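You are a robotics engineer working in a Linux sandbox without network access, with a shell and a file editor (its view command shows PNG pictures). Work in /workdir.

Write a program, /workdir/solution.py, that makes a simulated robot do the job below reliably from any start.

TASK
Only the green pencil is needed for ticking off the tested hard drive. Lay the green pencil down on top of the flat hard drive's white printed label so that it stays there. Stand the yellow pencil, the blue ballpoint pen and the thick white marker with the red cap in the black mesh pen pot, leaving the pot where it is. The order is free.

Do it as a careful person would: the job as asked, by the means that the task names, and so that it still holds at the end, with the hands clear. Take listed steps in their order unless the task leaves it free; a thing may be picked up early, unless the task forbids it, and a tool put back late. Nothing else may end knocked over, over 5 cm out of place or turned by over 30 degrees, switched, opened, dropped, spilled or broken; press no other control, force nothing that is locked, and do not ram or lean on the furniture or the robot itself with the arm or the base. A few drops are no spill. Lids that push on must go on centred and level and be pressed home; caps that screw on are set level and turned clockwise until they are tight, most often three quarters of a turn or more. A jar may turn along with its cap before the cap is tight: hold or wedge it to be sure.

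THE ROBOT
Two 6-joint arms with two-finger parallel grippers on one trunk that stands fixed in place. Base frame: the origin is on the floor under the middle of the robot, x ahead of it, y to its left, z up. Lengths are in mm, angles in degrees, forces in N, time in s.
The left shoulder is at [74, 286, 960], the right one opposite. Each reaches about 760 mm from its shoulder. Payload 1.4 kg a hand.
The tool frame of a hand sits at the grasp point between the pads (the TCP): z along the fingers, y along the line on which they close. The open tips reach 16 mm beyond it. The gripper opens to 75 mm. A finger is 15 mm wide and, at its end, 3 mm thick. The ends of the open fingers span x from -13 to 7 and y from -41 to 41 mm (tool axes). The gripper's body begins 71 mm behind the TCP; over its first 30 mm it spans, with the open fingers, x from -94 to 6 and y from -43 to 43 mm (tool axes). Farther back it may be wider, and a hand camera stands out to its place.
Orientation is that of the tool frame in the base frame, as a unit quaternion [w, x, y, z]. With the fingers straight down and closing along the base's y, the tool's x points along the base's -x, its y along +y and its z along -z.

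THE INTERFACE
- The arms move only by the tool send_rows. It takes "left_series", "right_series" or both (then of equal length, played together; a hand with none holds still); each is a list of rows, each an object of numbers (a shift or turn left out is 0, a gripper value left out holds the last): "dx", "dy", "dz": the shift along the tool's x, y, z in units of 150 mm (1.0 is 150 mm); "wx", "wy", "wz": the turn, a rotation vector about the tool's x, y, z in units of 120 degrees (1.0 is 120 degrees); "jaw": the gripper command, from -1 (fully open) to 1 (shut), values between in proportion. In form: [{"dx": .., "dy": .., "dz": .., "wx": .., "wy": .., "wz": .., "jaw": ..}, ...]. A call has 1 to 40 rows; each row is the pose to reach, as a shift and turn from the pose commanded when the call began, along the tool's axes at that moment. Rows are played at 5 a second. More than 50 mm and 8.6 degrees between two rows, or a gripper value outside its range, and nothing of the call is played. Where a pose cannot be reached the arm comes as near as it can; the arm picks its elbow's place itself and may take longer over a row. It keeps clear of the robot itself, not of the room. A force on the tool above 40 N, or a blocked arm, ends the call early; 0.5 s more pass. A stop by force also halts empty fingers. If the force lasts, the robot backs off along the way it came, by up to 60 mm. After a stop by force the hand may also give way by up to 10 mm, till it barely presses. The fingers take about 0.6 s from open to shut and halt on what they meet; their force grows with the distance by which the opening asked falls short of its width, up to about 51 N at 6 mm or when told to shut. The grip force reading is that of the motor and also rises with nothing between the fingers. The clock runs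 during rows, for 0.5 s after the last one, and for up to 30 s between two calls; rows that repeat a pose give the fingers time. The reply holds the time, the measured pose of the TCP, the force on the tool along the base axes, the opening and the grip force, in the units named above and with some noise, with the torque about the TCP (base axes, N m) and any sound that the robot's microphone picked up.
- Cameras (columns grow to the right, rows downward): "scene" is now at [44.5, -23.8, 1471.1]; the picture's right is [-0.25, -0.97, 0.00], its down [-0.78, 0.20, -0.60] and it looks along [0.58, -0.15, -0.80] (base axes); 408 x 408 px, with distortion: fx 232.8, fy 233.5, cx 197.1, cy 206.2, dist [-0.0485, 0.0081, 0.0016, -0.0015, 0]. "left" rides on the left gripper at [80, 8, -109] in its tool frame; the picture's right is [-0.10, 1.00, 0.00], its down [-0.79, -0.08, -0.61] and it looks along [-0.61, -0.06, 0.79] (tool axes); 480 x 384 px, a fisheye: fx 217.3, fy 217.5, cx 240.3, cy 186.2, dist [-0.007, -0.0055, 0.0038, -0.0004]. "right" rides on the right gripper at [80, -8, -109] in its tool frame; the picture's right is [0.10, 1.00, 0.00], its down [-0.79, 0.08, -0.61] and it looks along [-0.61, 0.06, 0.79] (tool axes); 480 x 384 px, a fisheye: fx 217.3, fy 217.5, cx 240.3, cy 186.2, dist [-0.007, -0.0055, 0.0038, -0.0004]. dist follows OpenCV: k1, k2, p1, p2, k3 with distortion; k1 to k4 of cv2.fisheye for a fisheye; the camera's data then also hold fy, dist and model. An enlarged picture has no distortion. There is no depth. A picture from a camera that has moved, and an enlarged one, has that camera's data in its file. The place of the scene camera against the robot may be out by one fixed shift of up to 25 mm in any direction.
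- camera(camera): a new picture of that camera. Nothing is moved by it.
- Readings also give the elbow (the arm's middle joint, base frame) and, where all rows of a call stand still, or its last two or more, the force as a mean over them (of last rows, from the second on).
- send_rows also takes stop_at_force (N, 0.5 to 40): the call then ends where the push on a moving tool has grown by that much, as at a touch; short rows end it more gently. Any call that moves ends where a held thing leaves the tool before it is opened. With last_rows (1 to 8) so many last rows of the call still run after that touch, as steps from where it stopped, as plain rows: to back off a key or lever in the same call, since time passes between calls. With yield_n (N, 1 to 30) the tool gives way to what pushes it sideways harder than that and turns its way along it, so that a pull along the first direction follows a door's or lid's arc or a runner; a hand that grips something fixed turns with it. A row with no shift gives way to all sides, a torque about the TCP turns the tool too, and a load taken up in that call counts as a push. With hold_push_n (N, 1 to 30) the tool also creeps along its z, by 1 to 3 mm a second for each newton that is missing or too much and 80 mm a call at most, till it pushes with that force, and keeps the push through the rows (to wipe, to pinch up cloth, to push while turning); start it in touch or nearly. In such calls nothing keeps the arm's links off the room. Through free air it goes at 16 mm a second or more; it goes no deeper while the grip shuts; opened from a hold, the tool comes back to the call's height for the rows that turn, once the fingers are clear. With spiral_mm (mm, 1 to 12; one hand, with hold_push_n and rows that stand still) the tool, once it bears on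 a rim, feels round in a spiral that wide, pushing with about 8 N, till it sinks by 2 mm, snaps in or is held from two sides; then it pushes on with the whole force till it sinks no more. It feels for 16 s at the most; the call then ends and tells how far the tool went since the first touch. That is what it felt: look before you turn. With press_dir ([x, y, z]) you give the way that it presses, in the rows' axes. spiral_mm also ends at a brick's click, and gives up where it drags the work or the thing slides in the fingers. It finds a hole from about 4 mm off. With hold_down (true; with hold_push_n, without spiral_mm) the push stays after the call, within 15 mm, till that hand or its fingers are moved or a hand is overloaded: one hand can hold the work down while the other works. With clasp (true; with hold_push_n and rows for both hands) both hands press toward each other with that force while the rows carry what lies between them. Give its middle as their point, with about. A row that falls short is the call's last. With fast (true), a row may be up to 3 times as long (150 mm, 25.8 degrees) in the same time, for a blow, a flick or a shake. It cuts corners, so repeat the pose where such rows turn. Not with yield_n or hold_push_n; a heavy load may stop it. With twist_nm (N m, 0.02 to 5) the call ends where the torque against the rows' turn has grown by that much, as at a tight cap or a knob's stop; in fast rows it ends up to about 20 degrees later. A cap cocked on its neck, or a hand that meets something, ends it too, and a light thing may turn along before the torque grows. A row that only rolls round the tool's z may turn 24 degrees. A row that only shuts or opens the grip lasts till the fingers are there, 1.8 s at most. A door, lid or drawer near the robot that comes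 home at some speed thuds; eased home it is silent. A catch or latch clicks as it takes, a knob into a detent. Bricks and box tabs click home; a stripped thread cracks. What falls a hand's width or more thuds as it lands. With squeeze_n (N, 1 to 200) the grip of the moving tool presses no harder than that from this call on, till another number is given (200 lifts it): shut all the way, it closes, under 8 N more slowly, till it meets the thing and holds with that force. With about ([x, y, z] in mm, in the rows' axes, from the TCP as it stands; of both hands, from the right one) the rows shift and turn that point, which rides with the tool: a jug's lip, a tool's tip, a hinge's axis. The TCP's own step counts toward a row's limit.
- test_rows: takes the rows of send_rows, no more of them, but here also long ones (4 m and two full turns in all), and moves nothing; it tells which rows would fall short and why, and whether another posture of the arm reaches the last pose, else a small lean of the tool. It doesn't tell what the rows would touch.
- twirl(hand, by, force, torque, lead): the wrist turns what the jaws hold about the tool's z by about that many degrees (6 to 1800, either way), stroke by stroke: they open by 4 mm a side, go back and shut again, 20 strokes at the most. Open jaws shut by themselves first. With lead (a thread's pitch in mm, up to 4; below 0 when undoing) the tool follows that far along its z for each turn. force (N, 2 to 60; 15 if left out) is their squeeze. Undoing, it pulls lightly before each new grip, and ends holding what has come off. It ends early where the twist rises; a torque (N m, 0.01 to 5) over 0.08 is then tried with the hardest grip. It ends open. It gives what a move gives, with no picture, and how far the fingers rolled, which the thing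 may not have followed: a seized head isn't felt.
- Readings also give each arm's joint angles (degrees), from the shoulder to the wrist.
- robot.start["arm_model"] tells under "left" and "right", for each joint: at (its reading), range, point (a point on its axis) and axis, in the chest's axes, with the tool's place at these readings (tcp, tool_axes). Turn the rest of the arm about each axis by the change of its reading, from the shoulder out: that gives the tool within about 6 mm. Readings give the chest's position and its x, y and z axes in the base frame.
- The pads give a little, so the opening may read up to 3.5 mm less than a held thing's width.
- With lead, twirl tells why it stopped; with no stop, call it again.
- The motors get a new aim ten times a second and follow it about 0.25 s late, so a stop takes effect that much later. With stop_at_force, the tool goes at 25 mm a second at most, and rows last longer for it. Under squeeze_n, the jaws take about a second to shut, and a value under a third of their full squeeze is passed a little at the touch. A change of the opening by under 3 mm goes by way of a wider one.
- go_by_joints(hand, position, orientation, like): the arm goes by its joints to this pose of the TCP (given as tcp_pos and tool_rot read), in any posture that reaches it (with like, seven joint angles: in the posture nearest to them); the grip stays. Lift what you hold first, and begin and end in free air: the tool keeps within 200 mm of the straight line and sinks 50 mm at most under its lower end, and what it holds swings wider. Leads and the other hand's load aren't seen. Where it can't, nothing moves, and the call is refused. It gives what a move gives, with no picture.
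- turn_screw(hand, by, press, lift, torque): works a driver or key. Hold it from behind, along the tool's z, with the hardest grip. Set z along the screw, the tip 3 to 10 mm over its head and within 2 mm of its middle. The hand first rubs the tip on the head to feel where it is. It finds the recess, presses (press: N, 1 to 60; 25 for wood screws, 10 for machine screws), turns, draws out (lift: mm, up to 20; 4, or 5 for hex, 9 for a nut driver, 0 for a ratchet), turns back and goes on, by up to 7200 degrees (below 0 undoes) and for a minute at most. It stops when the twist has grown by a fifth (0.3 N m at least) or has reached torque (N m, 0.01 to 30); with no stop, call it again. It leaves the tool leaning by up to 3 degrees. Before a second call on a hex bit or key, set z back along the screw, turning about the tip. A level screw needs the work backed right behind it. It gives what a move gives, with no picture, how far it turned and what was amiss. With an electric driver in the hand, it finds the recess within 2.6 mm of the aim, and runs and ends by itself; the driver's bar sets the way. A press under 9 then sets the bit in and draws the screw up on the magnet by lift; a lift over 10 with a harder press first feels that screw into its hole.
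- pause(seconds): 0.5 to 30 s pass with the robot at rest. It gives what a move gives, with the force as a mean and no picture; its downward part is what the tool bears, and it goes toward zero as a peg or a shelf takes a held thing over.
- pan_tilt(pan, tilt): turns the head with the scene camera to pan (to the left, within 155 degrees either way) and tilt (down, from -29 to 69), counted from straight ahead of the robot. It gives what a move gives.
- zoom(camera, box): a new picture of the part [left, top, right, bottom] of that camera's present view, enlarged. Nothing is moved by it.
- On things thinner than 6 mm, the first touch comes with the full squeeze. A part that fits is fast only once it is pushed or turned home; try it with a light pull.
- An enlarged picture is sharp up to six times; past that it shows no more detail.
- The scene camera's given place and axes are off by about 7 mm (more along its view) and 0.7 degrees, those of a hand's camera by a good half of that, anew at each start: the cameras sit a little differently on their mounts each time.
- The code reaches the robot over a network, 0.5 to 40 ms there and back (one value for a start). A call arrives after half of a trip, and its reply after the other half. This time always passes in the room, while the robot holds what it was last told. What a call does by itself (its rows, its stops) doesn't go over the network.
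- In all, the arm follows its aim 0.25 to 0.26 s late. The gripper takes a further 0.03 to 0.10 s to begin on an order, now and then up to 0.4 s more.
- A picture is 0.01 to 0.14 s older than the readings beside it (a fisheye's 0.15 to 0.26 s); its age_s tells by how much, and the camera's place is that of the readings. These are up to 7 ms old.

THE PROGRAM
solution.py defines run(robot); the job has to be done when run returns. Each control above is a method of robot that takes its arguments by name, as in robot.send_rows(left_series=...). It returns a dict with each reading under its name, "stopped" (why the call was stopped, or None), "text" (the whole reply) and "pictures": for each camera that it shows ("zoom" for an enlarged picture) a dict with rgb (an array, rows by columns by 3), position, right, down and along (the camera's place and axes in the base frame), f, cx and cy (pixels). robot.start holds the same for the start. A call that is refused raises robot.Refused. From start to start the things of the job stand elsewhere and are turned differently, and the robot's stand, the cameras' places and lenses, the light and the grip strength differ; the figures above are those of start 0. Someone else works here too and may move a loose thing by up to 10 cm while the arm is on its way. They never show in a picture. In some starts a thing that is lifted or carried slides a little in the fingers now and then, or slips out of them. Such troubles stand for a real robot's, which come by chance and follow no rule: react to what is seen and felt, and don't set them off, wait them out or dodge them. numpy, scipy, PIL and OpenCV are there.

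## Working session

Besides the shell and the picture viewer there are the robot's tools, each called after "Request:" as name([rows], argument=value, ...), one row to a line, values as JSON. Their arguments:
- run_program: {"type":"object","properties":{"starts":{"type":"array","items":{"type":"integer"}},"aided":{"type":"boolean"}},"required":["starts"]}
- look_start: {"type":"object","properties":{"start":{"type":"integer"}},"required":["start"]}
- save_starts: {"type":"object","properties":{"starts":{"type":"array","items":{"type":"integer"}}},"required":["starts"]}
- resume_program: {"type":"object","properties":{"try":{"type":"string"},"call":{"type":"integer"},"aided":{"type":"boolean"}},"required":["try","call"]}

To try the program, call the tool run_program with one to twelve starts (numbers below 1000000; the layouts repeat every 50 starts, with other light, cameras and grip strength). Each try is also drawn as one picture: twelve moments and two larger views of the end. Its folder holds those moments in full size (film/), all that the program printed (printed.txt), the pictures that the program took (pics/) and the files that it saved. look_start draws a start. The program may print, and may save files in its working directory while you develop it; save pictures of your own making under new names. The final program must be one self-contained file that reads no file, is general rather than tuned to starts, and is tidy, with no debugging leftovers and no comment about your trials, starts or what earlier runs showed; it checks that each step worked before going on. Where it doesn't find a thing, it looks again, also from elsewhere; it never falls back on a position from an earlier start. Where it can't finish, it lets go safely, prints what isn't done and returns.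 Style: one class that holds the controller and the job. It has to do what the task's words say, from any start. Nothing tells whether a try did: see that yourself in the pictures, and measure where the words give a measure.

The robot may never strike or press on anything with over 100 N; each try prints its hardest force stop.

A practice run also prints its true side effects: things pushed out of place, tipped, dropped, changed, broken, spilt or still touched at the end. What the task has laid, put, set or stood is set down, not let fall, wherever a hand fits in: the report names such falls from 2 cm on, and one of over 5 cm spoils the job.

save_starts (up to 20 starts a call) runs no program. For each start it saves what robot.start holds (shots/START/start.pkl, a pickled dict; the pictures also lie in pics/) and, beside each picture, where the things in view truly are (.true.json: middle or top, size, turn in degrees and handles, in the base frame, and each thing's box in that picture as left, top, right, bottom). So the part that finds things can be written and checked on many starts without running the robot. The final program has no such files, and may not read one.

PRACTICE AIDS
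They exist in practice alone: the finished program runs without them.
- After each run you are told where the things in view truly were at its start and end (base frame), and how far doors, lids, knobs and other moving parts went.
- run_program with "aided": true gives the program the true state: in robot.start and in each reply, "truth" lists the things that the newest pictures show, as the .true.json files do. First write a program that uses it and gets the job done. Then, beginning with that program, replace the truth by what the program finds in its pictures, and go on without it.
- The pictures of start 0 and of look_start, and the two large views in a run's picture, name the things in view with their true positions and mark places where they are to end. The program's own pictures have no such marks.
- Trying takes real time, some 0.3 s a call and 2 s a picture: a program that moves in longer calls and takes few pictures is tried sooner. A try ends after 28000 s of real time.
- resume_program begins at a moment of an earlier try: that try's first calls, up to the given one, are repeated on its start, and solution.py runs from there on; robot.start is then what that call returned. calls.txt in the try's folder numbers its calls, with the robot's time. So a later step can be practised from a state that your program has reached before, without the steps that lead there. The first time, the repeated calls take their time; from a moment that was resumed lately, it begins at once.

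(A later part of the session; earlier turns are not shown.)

Request:
run_program(starts=[4,11], aided=true)

```text
start 4: the program crashed; ended at 15 s after 33 calls; force stops 0; side effects: none; picture: runs/005_start4/film.png
truly, at the start (base frame, mm): pencil middle [478.0, -309.0, 764.0], turned -92.0 degrees; hard drive middle [568.0, -295.0, 764.0], turned -40.0 degrees; pencil middle [447.0, 131.0, 764.0], turned 128.0 degrees; pot of pens top [592.0, 30.0, 764.0], turned 98.0 degrees; pen middle [535.0, -125.0, 765.0], turned -75.0 degrees; marker pen middle [478.0, 284.0, 769.0], turned 126.0 degrees; pen middle [569.0, 13.0, 835.0], turned 34.0 degrees; pen pot middle [592.0, 30.0, 809.0], turned 98.0 degrees; pen middle [614.0, 48.0, 835.0], turned -142.0 degrees; laptop fan wheel middle [499.0, -704.0, 785.0], turned to 0.0 degrees (shut 0.0, open 360.0); memory module middle [696.0, 162.0, 765.0], turned -90.0 degrees
truly, at the end (base frame, mm): pencil middle [478.0, -309.0, 764.0], turned -92.0 degrees; hard drive middle [568.0, -295.0, 764.0], turned -40.0 degrees; pencil middle [447.0, 131.0, 764.0], turned 128.0 degrees; pot of pens top [592.0, 30.0, 764.0], turned 98.0 degrees; pen middle [535.0, -125.0, 765.0], turned -75.0 degrees; marker pen middle [478.0, 284.0, 769.0], turned 126.0 degrees; pen middle [569.0, 13.0, 835.0], turned 34.0 degrees; pen pot middle [592.0, 30.0, 809.0], turned 98.0 degrees; pen middle [614.0, 48.0, 835.0], turned -142.0 degrees; memory module middle [696.0, 162.0, 765.0], turned -90.0 degrees; antistatic tray middle [715.0, 160.0, 767.0], turned -90.0 degrees; memory module middle [734.0, 156.0, 765.0], turned -90.0 degrees; green circuit board middle [716.0, 298.0, 765.0], turned -71.0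 degrees; cleaning swab middle [685.0, 412.0, 763.0], turned -87.0 degrees; laptop fan wheel middle [499.0, -704.0, 785.0], turned to 0.0 degrees (shut 0.0, open 360.0); alcohol tin lid middle [810.0, 265.0, 785.0], turned -90.0 degrees
truly, parts that move: laptop fan wheel turns from 0 (shut) to 360 (open) degrees: 0 at the start, 0 to 0 on the way, 0 at the end; memory test key slides from 0 (shut) to 2 (open) mm: -0 at the start, -0 to -0 on the way, -0 at the end
0.51 times; it has an f, cx and cy of its own {'f': 111.9, 'cx': 239.8, 'cy': 239.8} (480, 480, 3)
0.51 times; it has an f, cx and cy of its own {'f': 111.9, 'cx': 239.8, 'cy': 239.8} (480, 480, 3)
0.51 times; it has an f, cx and cy of its own {'f': 111.9, 'cx': 239.8, 'cy': 239.8} (480, 480, 3)
0.51 times; it has an f, cx and cy of its own {'f': 111.9, 'cx': 239.8, 'cy': 239.8} (480, 480, 3)
0.51 times; it has an f, cx and cy of its own {'f': 111.9, 'cx': 239.8, 'cy': 239.8} (480, 480, 3)
Traceback (most recent call last):
  File "solution.py", line 25, in run
    keep[f'pose{i}']=robot.go_by_joints(hand=h,position=p,orientation=quat(R))
                     ~~~~~~~~~~~~~~~~~~^^^^^^^^^^^^^^^^^^^^^^^^^^^^^^^^^^^^^^^
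Refused: it found no way there; nothing moved

start 11: the program crashed; ended at 15 s after 33 calls; force stops 0; side effects: none; picture: runs/005_start11/film.png
truly, at the start (base frame, mm): pencil middle [537.0, -236.0, 764.0], turned -25.0 degrees; hard drive middle [615.0, -126.0, 764.0], turned -84.0 degrees; pencil middle [438.0, 29.0, 764.0], turned -83.0 degrees; pot of pens top [597.0, 259.0, 764.0], turned -50.0 degrees; pen middle [579.0, 133.0, 765.0], turned 165.0 degrees; marker pen middle [438.0, 332.0, 769.0], turned -92.0 degrees; pen middle [588.0, 232.0, 835.0], turned 70.0 degrees; pen middle [608.0, 285.0, 835.0], turned -114.0 degrees; pen pot middle [597.0, 259.0, 809.0], turned -50.0 degrees; laptop fan wheel middle [499.0, -604.0, 785.0], turned to 0.0 degrees (shut 0.0, open 360.0); memory module middle [696.0, 262.0, 765.0], turned -90.0 degrees; antistatic tray middle [715.0, 260.0, 767.0], turned -90.0 degrees; memory module middle [734.0, 256.0, 765.0], turned -90.0 degrees; green circuit board middle [716.0, 398.0, 765.0], turned -71.0 degrees; cleaning swab middle [685.0, 512.0, 763.0], turned -87.0 degrees; solder reel middle [638.0, -518.0, 793.0], turned -90.0 degrees
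truly, at the end (base frame, mm): pencil middle [537.0, -236.0, 764.0], turned -25.0 degrees; hard drive middle [615.0, -126.0, 764.0], turned -84.0 degrees; pencil middle [438.0, 29.0, 764.0], turned -83.0 degrees; pot of pens top [597.0, 259.0, 764.0], turned -50.0 degrees; pen middle [579.0, 133.0, 765.0], turned 165.0 degrees; marker pen middle [438.0, 332.0, 769.0], turned -92.0 degrees; pen middle [588.0, 232.0, 835.0], turned 70.0 degrees; pen pot middle [597.0, 259.0, 809.0], turned -50.0 degrees; pen middle [608.0, 285.0, 835.0], turned -114.0 degrees; antistatic tray middle [715.0, 260.0, 767.0], turned -90.0 degrees; laptop fan wheel middle [499.0, -604.0, 785.0], turned to 0.0 degrees (shut 0.0, open 360.0); rechargeable cell middle [716.0, -36.0, 767.0], turned -82.0 degrees; rechargeable cell middle [728.0, -69.0, 767.0], turned -113.0 degrees; green circuit board middle [716.0, 398.0, 765.0], turned -71.0 degrees; solder reel middle [638.0, -518.0, 793.0], turned -90.0 degrees; memory module middle [493.0, -740.0, 782.0], turned -96.0 degrees
truly, parts that move: laptop fan wheel turns from 0 (shut) to 360 (open) degrees: 0 at the start, 0 to 0 on the way, 0 at the end; laptop lid turns from 0 (shut) to 130 (open) degrees: -0 at the start, -0 to -0 on the way, -0 at the end
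0.51 times; it has an f, cx and cy of its own {'f': 111.9, 'cx': 239.8, 'cy': 239.8} (480, 480, 3)
0.51 times; it has an f, cx and cy of its own {'f': 111.9, 'cx': 239.8, 'cy': 239.8} (480, 480, 3)
0.51 times; it has an f, cx and cy of its own {'f': 111.9, 'cx': 239.8, 'cy': 239.8} (480, 480, 3)
0.51 times; it has an f, cx and cy of its own {'f': 111.9, 'cx': 239.8, 'cy': 239.8} (480, 480, 3)
0.51 times; it has an f, cx and cy of its own {'f': 111.9, 'cx': 239.8, 'cy': 239.8} (480, 480, 3)
Traceback (most recent call last):
  File "solution.py", line 25, in run
    keep[f'pose{i}']=robot.go_by_joints(hand=h,position=p,orientation=quat(R))
                     ~~~~~~~~~~~~~~~~~~^^^^^^^^^^^^^^^^^^^^^^^^^^^^^^^^^^^^^^^
Refused: it found no way there; nothing moved
```

```bash
cd /workdir; ls runs
```

```text
002_start1
004_start0
005_start11
005_start4
```

```bash
cd /workdir; cat > dev/base.py <<'E'
import numpy as np, pickle, cv2
from scipy.spatial.transform import Rotation as Rot
UP=np.array([0.,0,1])
BASE={'left':np.array([60.,300,960]),'right':np.array([60.,-300,960])}
LIM=np.array([[-140,140],[-88,118],[14,175],[-88,88],[-88,88],[-118,118.]])
def fk(h,q):
    a=np.radians(q); r=np.array([np.cos(a[0]),np.sin(a[0]),0]); t=np.cross(UP,r)
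    d=lambda pitch: np.cos(pitch)*r-np.sin(pitch)*UP
    f=a[1]+a[2]-np.pi/2; P=f+a[3]
    el=BASE[h]+20*r+264*d(a[1]-np.pi/2); j4=el+252.24*d(f-np.radians(13.76)); W=j4+74*d(P)
    z=np.cos(a[4])*d(P)+np.sin(a[4])*t; x0=d(P+np.pi/2); y0=np.cross(z,x0)
    x=np.cos(a[5])*x0+np.sin(a[5])*y0
    return W+166.3*z+44*x,np.stack([x,np.cross(z,x),z],1)
def ik(h,p,R):
    x,z=R[:,0],R[:,2]; W=np.asarray(p,float)-166.3*z-44*x-BASE[h]
    az=np.arctan2(W[1],W[0]); r=np.array([np.cos(az),np.sin(az),0]); t=np.cross(UP,r)
    P=np.arctan2(-z[2],z@r); P+=2*np.pi*(P<-np.pi/2)
    u,v=W@r-20-74*np.cos(P),W[2]+74*np.sin(P); D=np.hypot(u,v)
    if D>515: return None
    q2=np.arctan2(u,v)-np.arccos((264**2+D*D-252.24**2)/(2*264*D))
    q3=np.pi-np.arccos((264**2+252.24**2-D*D)/(2*264*252.24))+np.radians(13.76)
    x0=-np.sin(P)*r-np.cos(P)*UP; y0=np.cross(z,x0)
    q=np.degrees([az,q2,q3,P-q2-q3+np.pi/2,np.arcsin(z@t),np.arctan2(x@y0,x@x0)])
    return q if np.all((q>=LIM[:,0])&(q<=LIM[:,1])) else None
def pose(az,tilt,roll=0,side=0):
    R=np.diag([-1.,1,-1])
    return Rot.from_euler('z',az,degrees=True).as_matrix()@Rot.from_euler('y',-tilt,degrees=True).as_matrix()@R@Rot.from_euler('x',side,degrees=True).as_matrix()@Rot.from_euler('z',roll,degrees=True).as_matrix()
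def cam_R(p): return np.array([p['right'],p['down'],p['along']],float).T
def project(p,P,R=None,C=None):
    R=cam_R(p) if R is None else R; C=np.asarray(p['position']) if C is None else C
    q=(np.asarray(P,float)-C)@R
    x,y,z=q[...,0],q[...,1],q[...,2]
    m=p.get('model'); d=p.get('dist')
    if m=='fisheye':
        r=np.hypot(x,y)+1e-9; th=np.arctan2(r,z); t2=th*th
        s=th*(1+t2*(d[0]+t2*(d[1]+t2*(d[2]+t2*d[3]))))/r
        u,v=x*s,y*s
    else:
        z=np.maximum(z,1e-3); u,v=x/z,y/z
        if d is not None:
            r2=u*u+v*v; k=1+r2*(d[0]+r2*(d[1]+r2*d[4]))
            u,v=u*k+2*d[2]*u*v+d[3]*(r2+2*u*u), v*k+d[2]*(r2+2*v*v)+2*d[3]*u*v
    return np.stack([p['cx']+p['f']*u,p['cy']+p.get('fy',p['f'])*v],-1)
class Bot:
    def __init__(s,robot): s.robot=robot; s.now=robot.start; s.keep={'start':robot.start}; s.sc=robot.start['pictures']['scene']
    def tool(s,h):
        w,x,y,z=s.now[h+'_tool_rot']; return np.array(s.now[h+'_tcp_pos']),Rot.from_quat([x,y,z,w]).as_matrix()
    def play(s,h,poses,jaw=None,hold=0,**kw):
        p0,R0=s.tool(h); rows=[]
        for p,R in list(poses)+[poses[-1]]*hold:
            v=np.r_[R0.T@(p-p0)/150,Rot.from_matrix(R0.T@R).as_rotvec(degrees=True)/120]
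            row=dict(zip(['dx','dy','dz','wx','wy','wz'],map(float,v)))
            if jaw is not None: row['jaw']=jaw
            rows.append(row)
        s.now=s.robot.send_rows(**{h+'_series':rows},**kw)
        if s.now['stopped']: print('STOP',s.now['stopped'])
        return s.now
    def go(s,h,p,R,**kw):
        q0=ik(h,*s.tool(h)); q1=ik(h,p,R)
        if q1 is None: print('unreachable',h,p); return None
        for n in range(2,41):
            u=np.linspace(0,1,n+1); u=0.5*u+0.5*u*u*(3-2*u)
            P=[fk(h,q0+(q1-q0)*k) for k in u]
            if all(np.linalg.norm(a[0]-b[0])<45 and Rot.from_matrix(a[1].T@b[1]).magnitude()<np.radians(8) for a,b in zip(P,P[1:])): break
        return s.play(h,P[1:],**kw)
    def zoom(s,P,k):
        c=project(s.sc,P); h=204/k
        return s.robot.zoom(camera='scene',box=[float(v) for v in (c[0]-h,c[1]-h,c[0]+h,c[1]+h)])
    def head(s,pan,tilt):
        s.now=s.robot.pan_tilt(pan=pan,tilt=tilt); r=s.robot.camera(camera='scene'); s.sc=r['pictures']['scene']; return r
E
cat > dev/exp1.py <<'E'
def run(robot):
    b=Bot(robot); keep=b.keep
    b.go('left',[330,480,1000],pose(30,20)); b.go('right',[330,-480,1000],pose(-30,20))
    keep['scene']=b.head(0,54)
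    for i,(x,y) in enumerate([(x,y) for x in (460,680) for y in (-330,-110,110,330)]):
        keep[f'tile{i}']=b.zoom([x,y,760],4.5)
    views=[('left',[450,150,900],pose(-20,10)),('left',[450,150,830],pose(-20,0)),('left',[450,150,810],pose(-20,0,80)),('left',[450,150,810],pose(-20,0,-80,-15)),('left',[450,150,810],pose(-20,30)),('left',[450,150,960],pose(-20,20)),('left',[330,480,1000],pose(30,20)),
           ('right',[450,-250,900],pose(8,10)),('right',[450,-250,830],pose(8,0)),('right',[450,-250,810],pose(8,0,80,15)),('right',[450,-250,810],pose(8,0,-80)),('right',[600,-250,810],pose(8,35)),('right',[480,-120,960],pose(25,20)),('right',[330,-480,1000],pose(-30,20))]
    for i,(h,p,R) in enumerate(views):
        if b.go(h,np.array(p),R,hold=2) is None: continue
        keep[f'pose{i}']=b.now
        a=b.tool(h); print(i,np.round(a[0]-p,1),np.round(Rot.from_matrix(R.T@a[1]).as_rotvec(degrees=True),1),b.now[h+'_force'],b.now[h+'_joint angles'],np.round(ik(h,*a),1))
        if p[2]<1000:
            keep[f'view{i}']=robot.camera(camera=h)
            keep[f'zview{i}']=robot.zoom(camera=h,box=[130,20,350,240])
    keep['scene2']=b.head(0,15)
    for i,(roll,jaw) in enumerate([(0,-1),(90,-1),(90,0.3),(-90,0.7)]):
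        if b.go('left',[430,0,1330],pose(-75,100,roll,0),jaw=jaw,hold=4) is None: continue
        keep[f'gp{i}']=b.now
        keep[f'g{i}']=b.zoom([410,90,1330],2)
        keep[f'gc{i}']=robot.camera(camera='left')
    pickle.dump(keep,open('keep.pkl','wb'))
E
cat dev/base.py dev/exp1.py > solution.py; python3 -c "
from solution import *
print(ik('left',[430,0,1330],pose(-75,100,90,0)),ik('left',[430,0,1330],pose(-75,100,-90,0)))
print(fk('left',[-20,10,100,30,20,-30]),fk('left',[-20,10,100,30,-20,30]))
q=[20,10,100,30,20,30];print(ik('left',*fk('left',q)))"
```

```text
[-28.24984276  -2.87522997  93.10536082 -14.66169478 -45.83260553
  79.54125005] [ -19.41122509   12.4928264    77.19466489  -17.01604535  -54.33788043
 -104.22483804]
(array([486.08274988, 183.44681167, 985.91714358]), array([[-0.68080812, -0.26049837,  0.68457352],
       [-0.25220611,  0.96083906,  0.11480585],
       [-0.68767171, -0.09449287, -0.71984631]])) (array([461.31726818, 115.40420993, 985.91714358]), array([[-0.35941431,  0.81716877,  0.45061796],
       [ 0.63081611,  0.56860029, -0.52798176],
       [-0.68767171,  0.09449287, -0.71984631]]))
[ 20.  10. 100.  30.  20.  30.]
```

Request:
run_program(starts=[4,11], aided=true)

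```text
start 4: the program ran to its end; ended at 73 s after 64 calls; force stops 0; side effects: none; picture: runs/006_start4/film.png
truly, at the start (base frame, mm): pencil middle [478.0, -309.0, 764.0], turned -92.0 degrees; hard drive middle [568.0, -295.0, 764.0], turned -40.0 degrees; pencil middle [447.0, 131.0, 764.0], turned 128.0 degrees; pot of pens top [592.0, 30.0, 764.0], turned 98.0 degrees; pen middle [535.0, -125.0, 765.0], turned -75.0 degrees; marker pen middle [478.0, 284.0, 769.0], turned 126.0 degrees; pen middle [569.0, 13.0, 835.0], turned 34.0 degrees; pen pot middle [592.0, 30.0, 809.0], turned 98.0 degrees; pen middle [614.0, 48.0, 835.0], turned -142.0 degrees; laptop fan wheel middle [499.0, -704.0, 785.0], turned to 0.0 degrees (shut 0.0, open 360.0); memory module middle [696.0, 162.0, 765.0], turned -90.0 degrees
truly, at the end (base frame, mm): pencil middle [478.0, -309.0, 764.0], turned -92.0 degrees; hard drive middle [568.0, -295.0, 764.0], turned -40.0 degrees; pot of pens top [592.0, 30.0, 764.0], turned 98.0 degrees; pen middle [535.0, -125.0, 765.0], turned -75.0 degrees; battery lock slider middle [459.0, -681.0, 791.0], slid to 0.0 (shut 0.0, open 3.0); laptop fan wheel middle [499.0, -704.0, 785.0], turned to 0.0 degrees (shut 0.0, open 360.0); solder reel middle [638.0, -618.0, 793.0], turned -90.0 degrees; dust brush middle [674.0, -442.0, 765.0], turned 90.0 degrees; drive caddy middle [616.0, -744.0, 785.0], turned -96.0 degrees; card reader middle [676.0, -640.0, 764.0], turned 77.0 degrees
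truly, parts that move: laptop fan wheel turns from 0 (shut) to 360 (open) degrees: 0 at the start, 0 to 0 on the way, 0 at the end; memory test key slides from 0 (shut) to 2 (open) mm: -0 at the start, -0 to -0 on the way, -0 at the end; brass wool slides from 0 (shut) to 11 (open) mm: -0 at the start, -0 to -0 on the way, -0 at the end; first contact spring slides from 0 (shut) to 2 (open) mm: -0 at the start, -0 to -0 on the way, -0 at the end; battery lock slider slides from 0 (shut) to 3 (open) mm: 0 at the start, 0 to 0 on the way, 0 at the end
0 [-4.   2.3  0.7] [-0.2 -0.2  0.7] [-4.7, 2.8, -0.8] [21.1, 33.2, 0.0, 78.8, 57.9, 90.4, 0.3] [-21.1  33.2  78.8  57.8   0.4  -0.3]
1 [-0.1 -2.   3.2] [-0.4 -0.5  0. ] [-4.6, 2.2, 0.4] [21.3, 48.0, 0.0, 70.2, 61.3, 90.4, 1.3] [-21.3  48.   70.2  61.3   0.4  -1.3]
2 [ 2.6  2.3 -8.9] [ 1.1 -0.  -0.8] [4.0, -1.3, -1.2] [26.2, 44.7, 0.0, 84.1, 52.2, 89.7, -73.0] [-26.2  44.7  83.9  52.4  -0.3  72.9]
3 [-0.4 -4.  -0.3] [0.4 0.2 1.2] [2.8, -1.9, -1.5] [21.6, 41.7, 0.0, 85.8, 52.6, 104.7, 80.3] [-21.6  41.7  85.8  52.6  14.7 -80.3]
4 [ 0.3  2.3 -0.1] [-0.5  0.  -0.6] [5.8, -3.3, -1.6] [20.9, 26.4, 0.0, 115.6, 8.1, 90.9, 1.3] [-21.   26.4 115.6   8.    1.   -1.4]
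5 [-0.7  1.1 -0.1] [-0.3 -0.1 -0.1] [-3.2, 0.7, -2.9] [21.1, 23.0, 0.0, 81.3, 55.6, 90.7, 1.1] [-21.1  23.1  81.2  55.7   0.6  -1.1]
6 [5.4 2.7 0.9] [ 0.7 -0.7 -0.2] [4.2, 1.1, 1.9] [-34.2, 3.4, 0.0, 96.3, 59.7, 87.8, -3.7] [34.2  3.4 96.4 59.7 -2.2  3.7]
7 [-0.1  0.1  3.8] [-0.1 -0.2  0.3] [-4.6, -0.9, -1.8] [7.3, 28.4, 0.0, 85.5, 55.9, 89.8, -0.4] [ 7.3 28.3 85.5 55.9  0.2 -0.4]
8 [ 1.5  2.  -1.2] [ 0.1 -0.4 -0.1] [-4.2, -1.2, -0.6] [7.7, 42.7, 0.0, 80.6, 56.2, 90.1, -0.5] [ 7.7 42.8 80.5 56.3 -0.1 -0.5]
9 [ 1.   0.7 -3.5] [ 0.8  0.4 -0.6] [3.8, 0.6, -0.7] [7.5, 37.8, 0.0, 93.4, 49.5, 104.7, 79.1] [  7.5  37.9  93.3  49.6 -14.7  79.1]
10 [-0.7 -2.9  0.5] [0.3 0.4 0.9] [0.4, -2.1, -1.0] [13.3, 37.1, 0.0, 95.1, 47.6, 90.5, -73.8] [ 13.3  37.2  95.   47.7  -0.5 -73.8]
11 [-1.4  6.5  8.4] [-0.5 -0.5 -0.9] [-5.0, -0.1, 0.7] [5.7, 45.6, 0.0, 82.7, 16.2, 88.1, -2.8] [ 5.6 45.6 82.8 16.1  1.9 -2.8]
12 [  0.6  -2.2 -14.3] [-0.4  0.8  0.4] [0.4, 0.1, -2.0] [22.7, 33.8, 0.0, 68.1, 58.8, 88.9, -1.8] [22.7 33.9 68.1 58.9  1.2 -1.9]
13 [ 3.6 -3.8  5.5] [-0.3 -0.7  0.1] [3.5, -1.3, 1.1] [-34.3, 3.2, 0.0, 95.5, 60.7, 88.2, -4.0] [-34.3   3.2  95.5  60.7   1.8  -3.9]

start 11: the program ran to its end; ended at 70 s after 64 calls; force stops 0; side effects: none; picture: runs/006_start11/film.png
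truly, at the start (base frame, mm): pencil middle [537.0, -236.0, 764.0], turned -25.0 degrees; hard drive middle [615.0, -126.0, 764.0], turned -84.0 degrees; pencil middle [438.0, 29.0, 764.0], turned -83.0 degrees; pot of pens top [597.0, 259.0, 764.0], turned -50.0 degrees; pen middle [579.0, 133.0, 765.0], turned 165.0 degrees; marker pen middle [438.0, 332.0, 769.0], turned -92.0 degrees; pen middle [588.0, 232.0, 835.0], turned 70.0 degrees; pen middle [608.0, 285.0, 835.0], turned -114.0 degrees; pen pot middle [597.0, 259.0, 809.0], turned -50.0 degrees; laptop fan wheel middle [499.0, -604.0, 785.0], turned to 0.0 degrees (shut 0.0, open 360.0); memory module middle [696.0, 262.0, 765.0], turned -90.0 degrees; antistatic tray middle [715.0, 260.0, 767.0], turned -90.0 degrees; memory module middle [734.0, 256.0, 765.0], turned -90.0 degrees; green circuit board middle [716.0, 398.0, 765.0], turned -71.0 degrees; cleaning swab middle [685.0, 512.0, 763.0], turned -87.0 degrees; solder reel middle [638.0, -518.0, 793.0], turned -90.0 degrees
truly, at the end (base frame, mm): pencil middle [537.0, -236.0, 764.0], turned -25.0 degrees; hard drive middle [615.0, -126.0, 764.0], turned -84.0 degrees; pencil middle [438.0, 29.0, 764.0], turned -83.0 degrees; pot of pens top [597.0, 259.0, 764.0], turned -50.0 degrees; pen middle [579.0, 133.0, 765.0], turned 165.0 degrees; battery lock slider middle [459.0, -581.0, 791.0], slid to 0.0 (shut 0.0, open 3.0); laptop fan wheel middle [499.0, -604.0, 785.0], turned to 0.0 degrees (shut 0.0, open 360.0); solder reel middle [638.0, -518.0, 793.0], turned -90.0 degrees; memory module middle [493.0, -740.0, 782.0], turned -96.0 degrees; memory module middle [503.0, -741.0, 786.0], turned -96.0 degrees; drive caddy middle [616.0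, -644.0, 785.0], turned -96.0 degrees; laptop lid middle [534.0, -734.0, 764.0], turned to -0.0 degrees (shut 0.0, open 130.0); laptop middle [533.0, -734.0, 780.0], turned -96.0 degrees; card reader middle [676.0, -540.0, 764.0], turned 77.0 degrees; dust brush middle [674.0, -342.0, 765.0], turned 90.0 degrees; space key middle [711.0, -534.0, 776.0], slid to -0.0 (shut 0.0, open 3.0)
truly, parts that move: laptop fan wheel turns from 0 (shut) to 360 (open) degrees: 0 at the start, 0 to 0 on the way, 0 at the end; laptop lid turns from 0 (shut) to 130 (open) degrees: -0 at the start, -0 to -0 on the way, -0 at the end; first control key slides from 0 (shut) to 3 (open) mm: -0 at the start, -0 to -0 on the way, -0 at the end; menu key slides from 0 (shut) to 3 (open) mm: -0 at the start, -0 to -0 on the way, -0 at the end; first shift key slides from 0 (shut) to 3 (open) mm: -0 at the start, -0 to -0 on the way, -0 at the end; alt key slides from 0 (shut) to 3 (open) mm: -0 at the start, -0 to -0 on the way, -0 at the end; battery lock slider slides from 0 (shut) to 3 (open) mm: 0 at the start, 0 to 0 on the way, 0 at the end; caps lock key slides from 0 (shut) to 3 (open) mm: -0 at the start, -0 to -0 on the way, -0 at the end
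0 [-0.7  1.6  3.2] [-0.1 -0.7  0.5] [-3.0, 1.7, 0.4] [20.9, 33.4, 0.0, 77.9, 58.0, 90.3, 0.4] [-20.9  33.4  77.9  58.    0.3  -0.4]
1 [-0.1  1.2  0.9] [-0.2 -0.1 -0.1] [-4.2, 1.7, -0.8] [20.9, 48.3, 0.0, 70.3, 61.3, 90.2, 1.0] [-20.9  48.3  70.2  61.4   0.2  -1. ]
2 [-0.3  2.  -7.6] [ 1.2  0.5 -0.9] [3.0, -1.2, -0.1] [26.6, 44.4, 0.0, 84.3, 52.6, 90.1, -72.5] [-26.6  44.4  84.3  52.6   0.2  72.4]
3 [-0.7 -4.4 -0.9] [0.7 0.7 1. ] [2.9, -2.1, -1.4] [21.4, 41.4, 0.0, 86.4, 51.9, 104.1, 80.3] [-21.4  41.5  86.4  51.9  14.2 -80.3]
4 [ 1.   2.1 -0.3] [-0.9  0.2 -0.6] [3.9, -2.2, -0.8] [21.1, 26.7, 0.0, 115.2, 8.4, 91.4, 1.5] [-21.2  26.7 115.2   8.4   1.5  -1.6]
5 [-1.8  0.9 -1.7] [-0.2  0.   0.1] [-0.5, -0.3, -1.8] [21.1, 23.0, 0.0, 81.6, 55.4, 90.5, 0.9] [-21.2  23.   81.7  55.4   0.6  -0.9]
6 [6.6 2.9 0.7] [ 0.9 -0.1  0.1] [2.3, 2.3, 2.0] [-34.1, 4.0, 0.0, 95.7, 60.2, 87.6, -4.0] [34.1  4.1 95.5 60.3 -2.3  3.9]
7 [ 0.9 -2.1  4.1] [ 0.3 -0.6 -0.1] [-5.4, -0.8, -0.8] [7.1, 28.1, 0.0, 85.8, 55.4, 90.1, -0.9] [ 7.1 28.2 85.7 55.6 -0.1 -0.9]
8 [ 0.7 -0.6 -1.2] [ 0.  -0.2  0.1] [-4.6, -0.4, -0.3] [7.3, 42.8, 0.0, 80.5, 56.5, 90.0, -0.6] [ 7.3 42.8 80.6 56.4 -0.  -0.6]
9 [-1.7  0.4 -4.6] [ 1.1  0.5 -0.4] [0.2, 0.0, -1.4] [7.4, 37.6, 0.0, 94.0, 49.3, 104.7, 79.2] [  7.4  37.7  94.   49.4 -14.7  79.3]
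10 [ 0.  -0.8  0.2] [0.5 0.3 0.8] [2.4, 0.7, -1.1] [13.6, 37.2, 0.0, 95.0, 47.4, 90.6, -73.6] [ 13.5  37.2  95.   47.4  -0.4 -73.7]
11 [-0.2  3.   9. ] [-0.2 -0.6 -0.7] [-5.8, 0.6, 0.2] [5.3, 45.6, 0.0, 82.6, 16.2, 88.2, -3.0] [ 5.3 45.6 82.6 16.2  1.8 -2.9]
12 [  2.7  -1.3 -11.8] [-0.4  0.8  0.4] [1.9, -0.4, -2.4] [22.7, 34.5, 0.0, 66.5, 59.8, 88.9, -1.8] [22.7 34.5 66.5 59.8  1.2 -1.8]
13 [-0.5 -1.1  4.5] [-0.4 -0.5  0.1] [3.8, -0.8, 2.9] [-34.3, 2.3, 0.0, 96.6, 60.7, 88.1, -3.9] [-34.3   2.3  96.7  60.6   1.9  -3.9]
```

```bash
cd /workdir; cat > dev/grip.py <<'E'
import sys; sys.path.insert(0,'dev')
from base import *
k=pickle.load(open('runs/006_start11/keep.pkl','rb'))
ims=[]
for i in range(4):
    p=k[f'g{i}']['pictures']['zoom']; r=k[f'gp{i}']
    w,x,y,z=r['left_tool_rot']; R=Rot.from_quat([x,y,z,w]).as_matrix(); t=np.array(r['left_tcp_pos'])
    im=cv2.resize((255*(p['rgb']/255.)**0.6).astype(np.uint8)[:,:,::-1],None,fx=2,fy=2,interpolation=cv2.INTER_CUBIC)
    for zz in range(-200,41,20):
        for a in range(-120,121,20):
            q=[a,0,zz] if i==0 else [0,a,zz]
            u=project(p,t+R@np.array(q,float))*2+.5
            cv2.circle(im,tuple(int(v) for v in u),4 if (a==0 and zz==0) else 2,(0,0,255) if a%100==0 and zz%100==0 else (0,255,255),-1)
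    ims.append(im[100:716])
cv2.imwrite('view/a.png',np.vstack([np.hstack(ims[:2]),np.hstack(ims[2:])]))
E
python3 dev/grip.py
```

```text
(no output)
```

View /workdir/view/a.png

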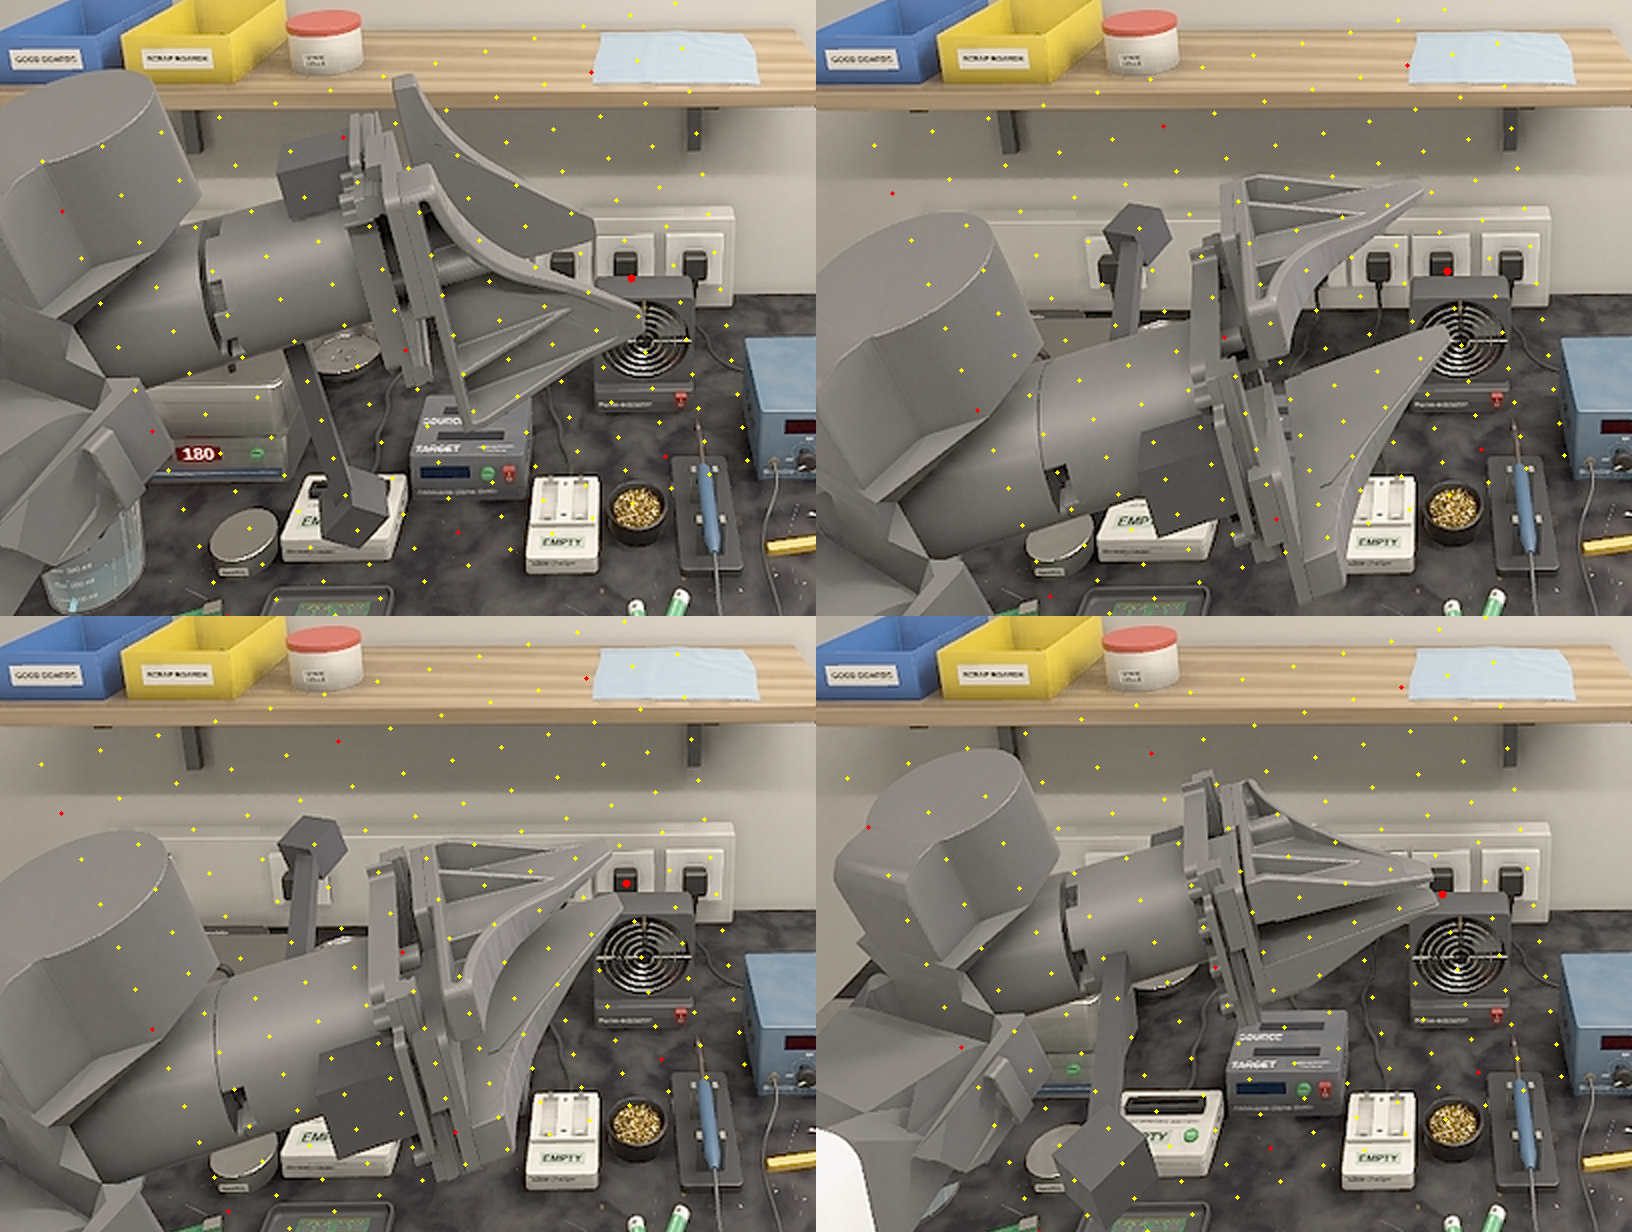

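```bash
cd /workdir; cat > dev/ortho_t.py <<'E'
import sys; sys.path.insert(0,'dev')
from base import *
k=pickle.load(open(sys.argv[1]+'/keep.pkl','rb'))
def ortho(p,x0,x1,y0,y1,z=760,res=1.0,R=None,C=None):
    X,Y=np.meshgrid(np.arange(x1,x0,-res),np.arange(y1,y0,-res),indexing='ij')
    uv=project(p,np.stack([X,Y,np.full_like(X,z)],-1),R,C).astype(np.float32)
    h,w=p['rgb'].shape[:2]
    ok=(uv[...,0]>1)&(uv[...,0]<w-2)&(uv[...,1]>1)&(uv[...,1]<h-2)
    return cv2.remap(p['rgb'],uv[...,0],uv[...,1],cv2.INTER_LINEAR)*ok[...,None],ok
g=lambda i:(255*(i/255.)**0.5).astype(np.uint8)[:,:,::-1]
if __name__=='__main__':
    out=np.zeros((500,1000,3),np.uint8)
    for i in range(8):
        o,ok=ortho(k[f'tile{i}']['pictures']['zoom'],320.,820,-500.,500); out[ok]=o[ok]
    rows=[np.hstack([g(out),np.zeros((500,600,3),np.uint8)])]
    for tag,c in(('view',None),('zview','zoom')):
        rows.append(np.hstack([g(ortho(k[f'{tag}{i}']['pictures'][c or h],320.,720,y-200.,y+200)[0]) for i,h,y in[(0,'left',150),(2,'left',150),(8,'right',-250),(11,'right',-250)]]))
    cv2.imwrite('view/a.png',np.vstack(rows))
E
python3 dev/ortho_t.py runs/006_start4
```

```text
(no output)
```

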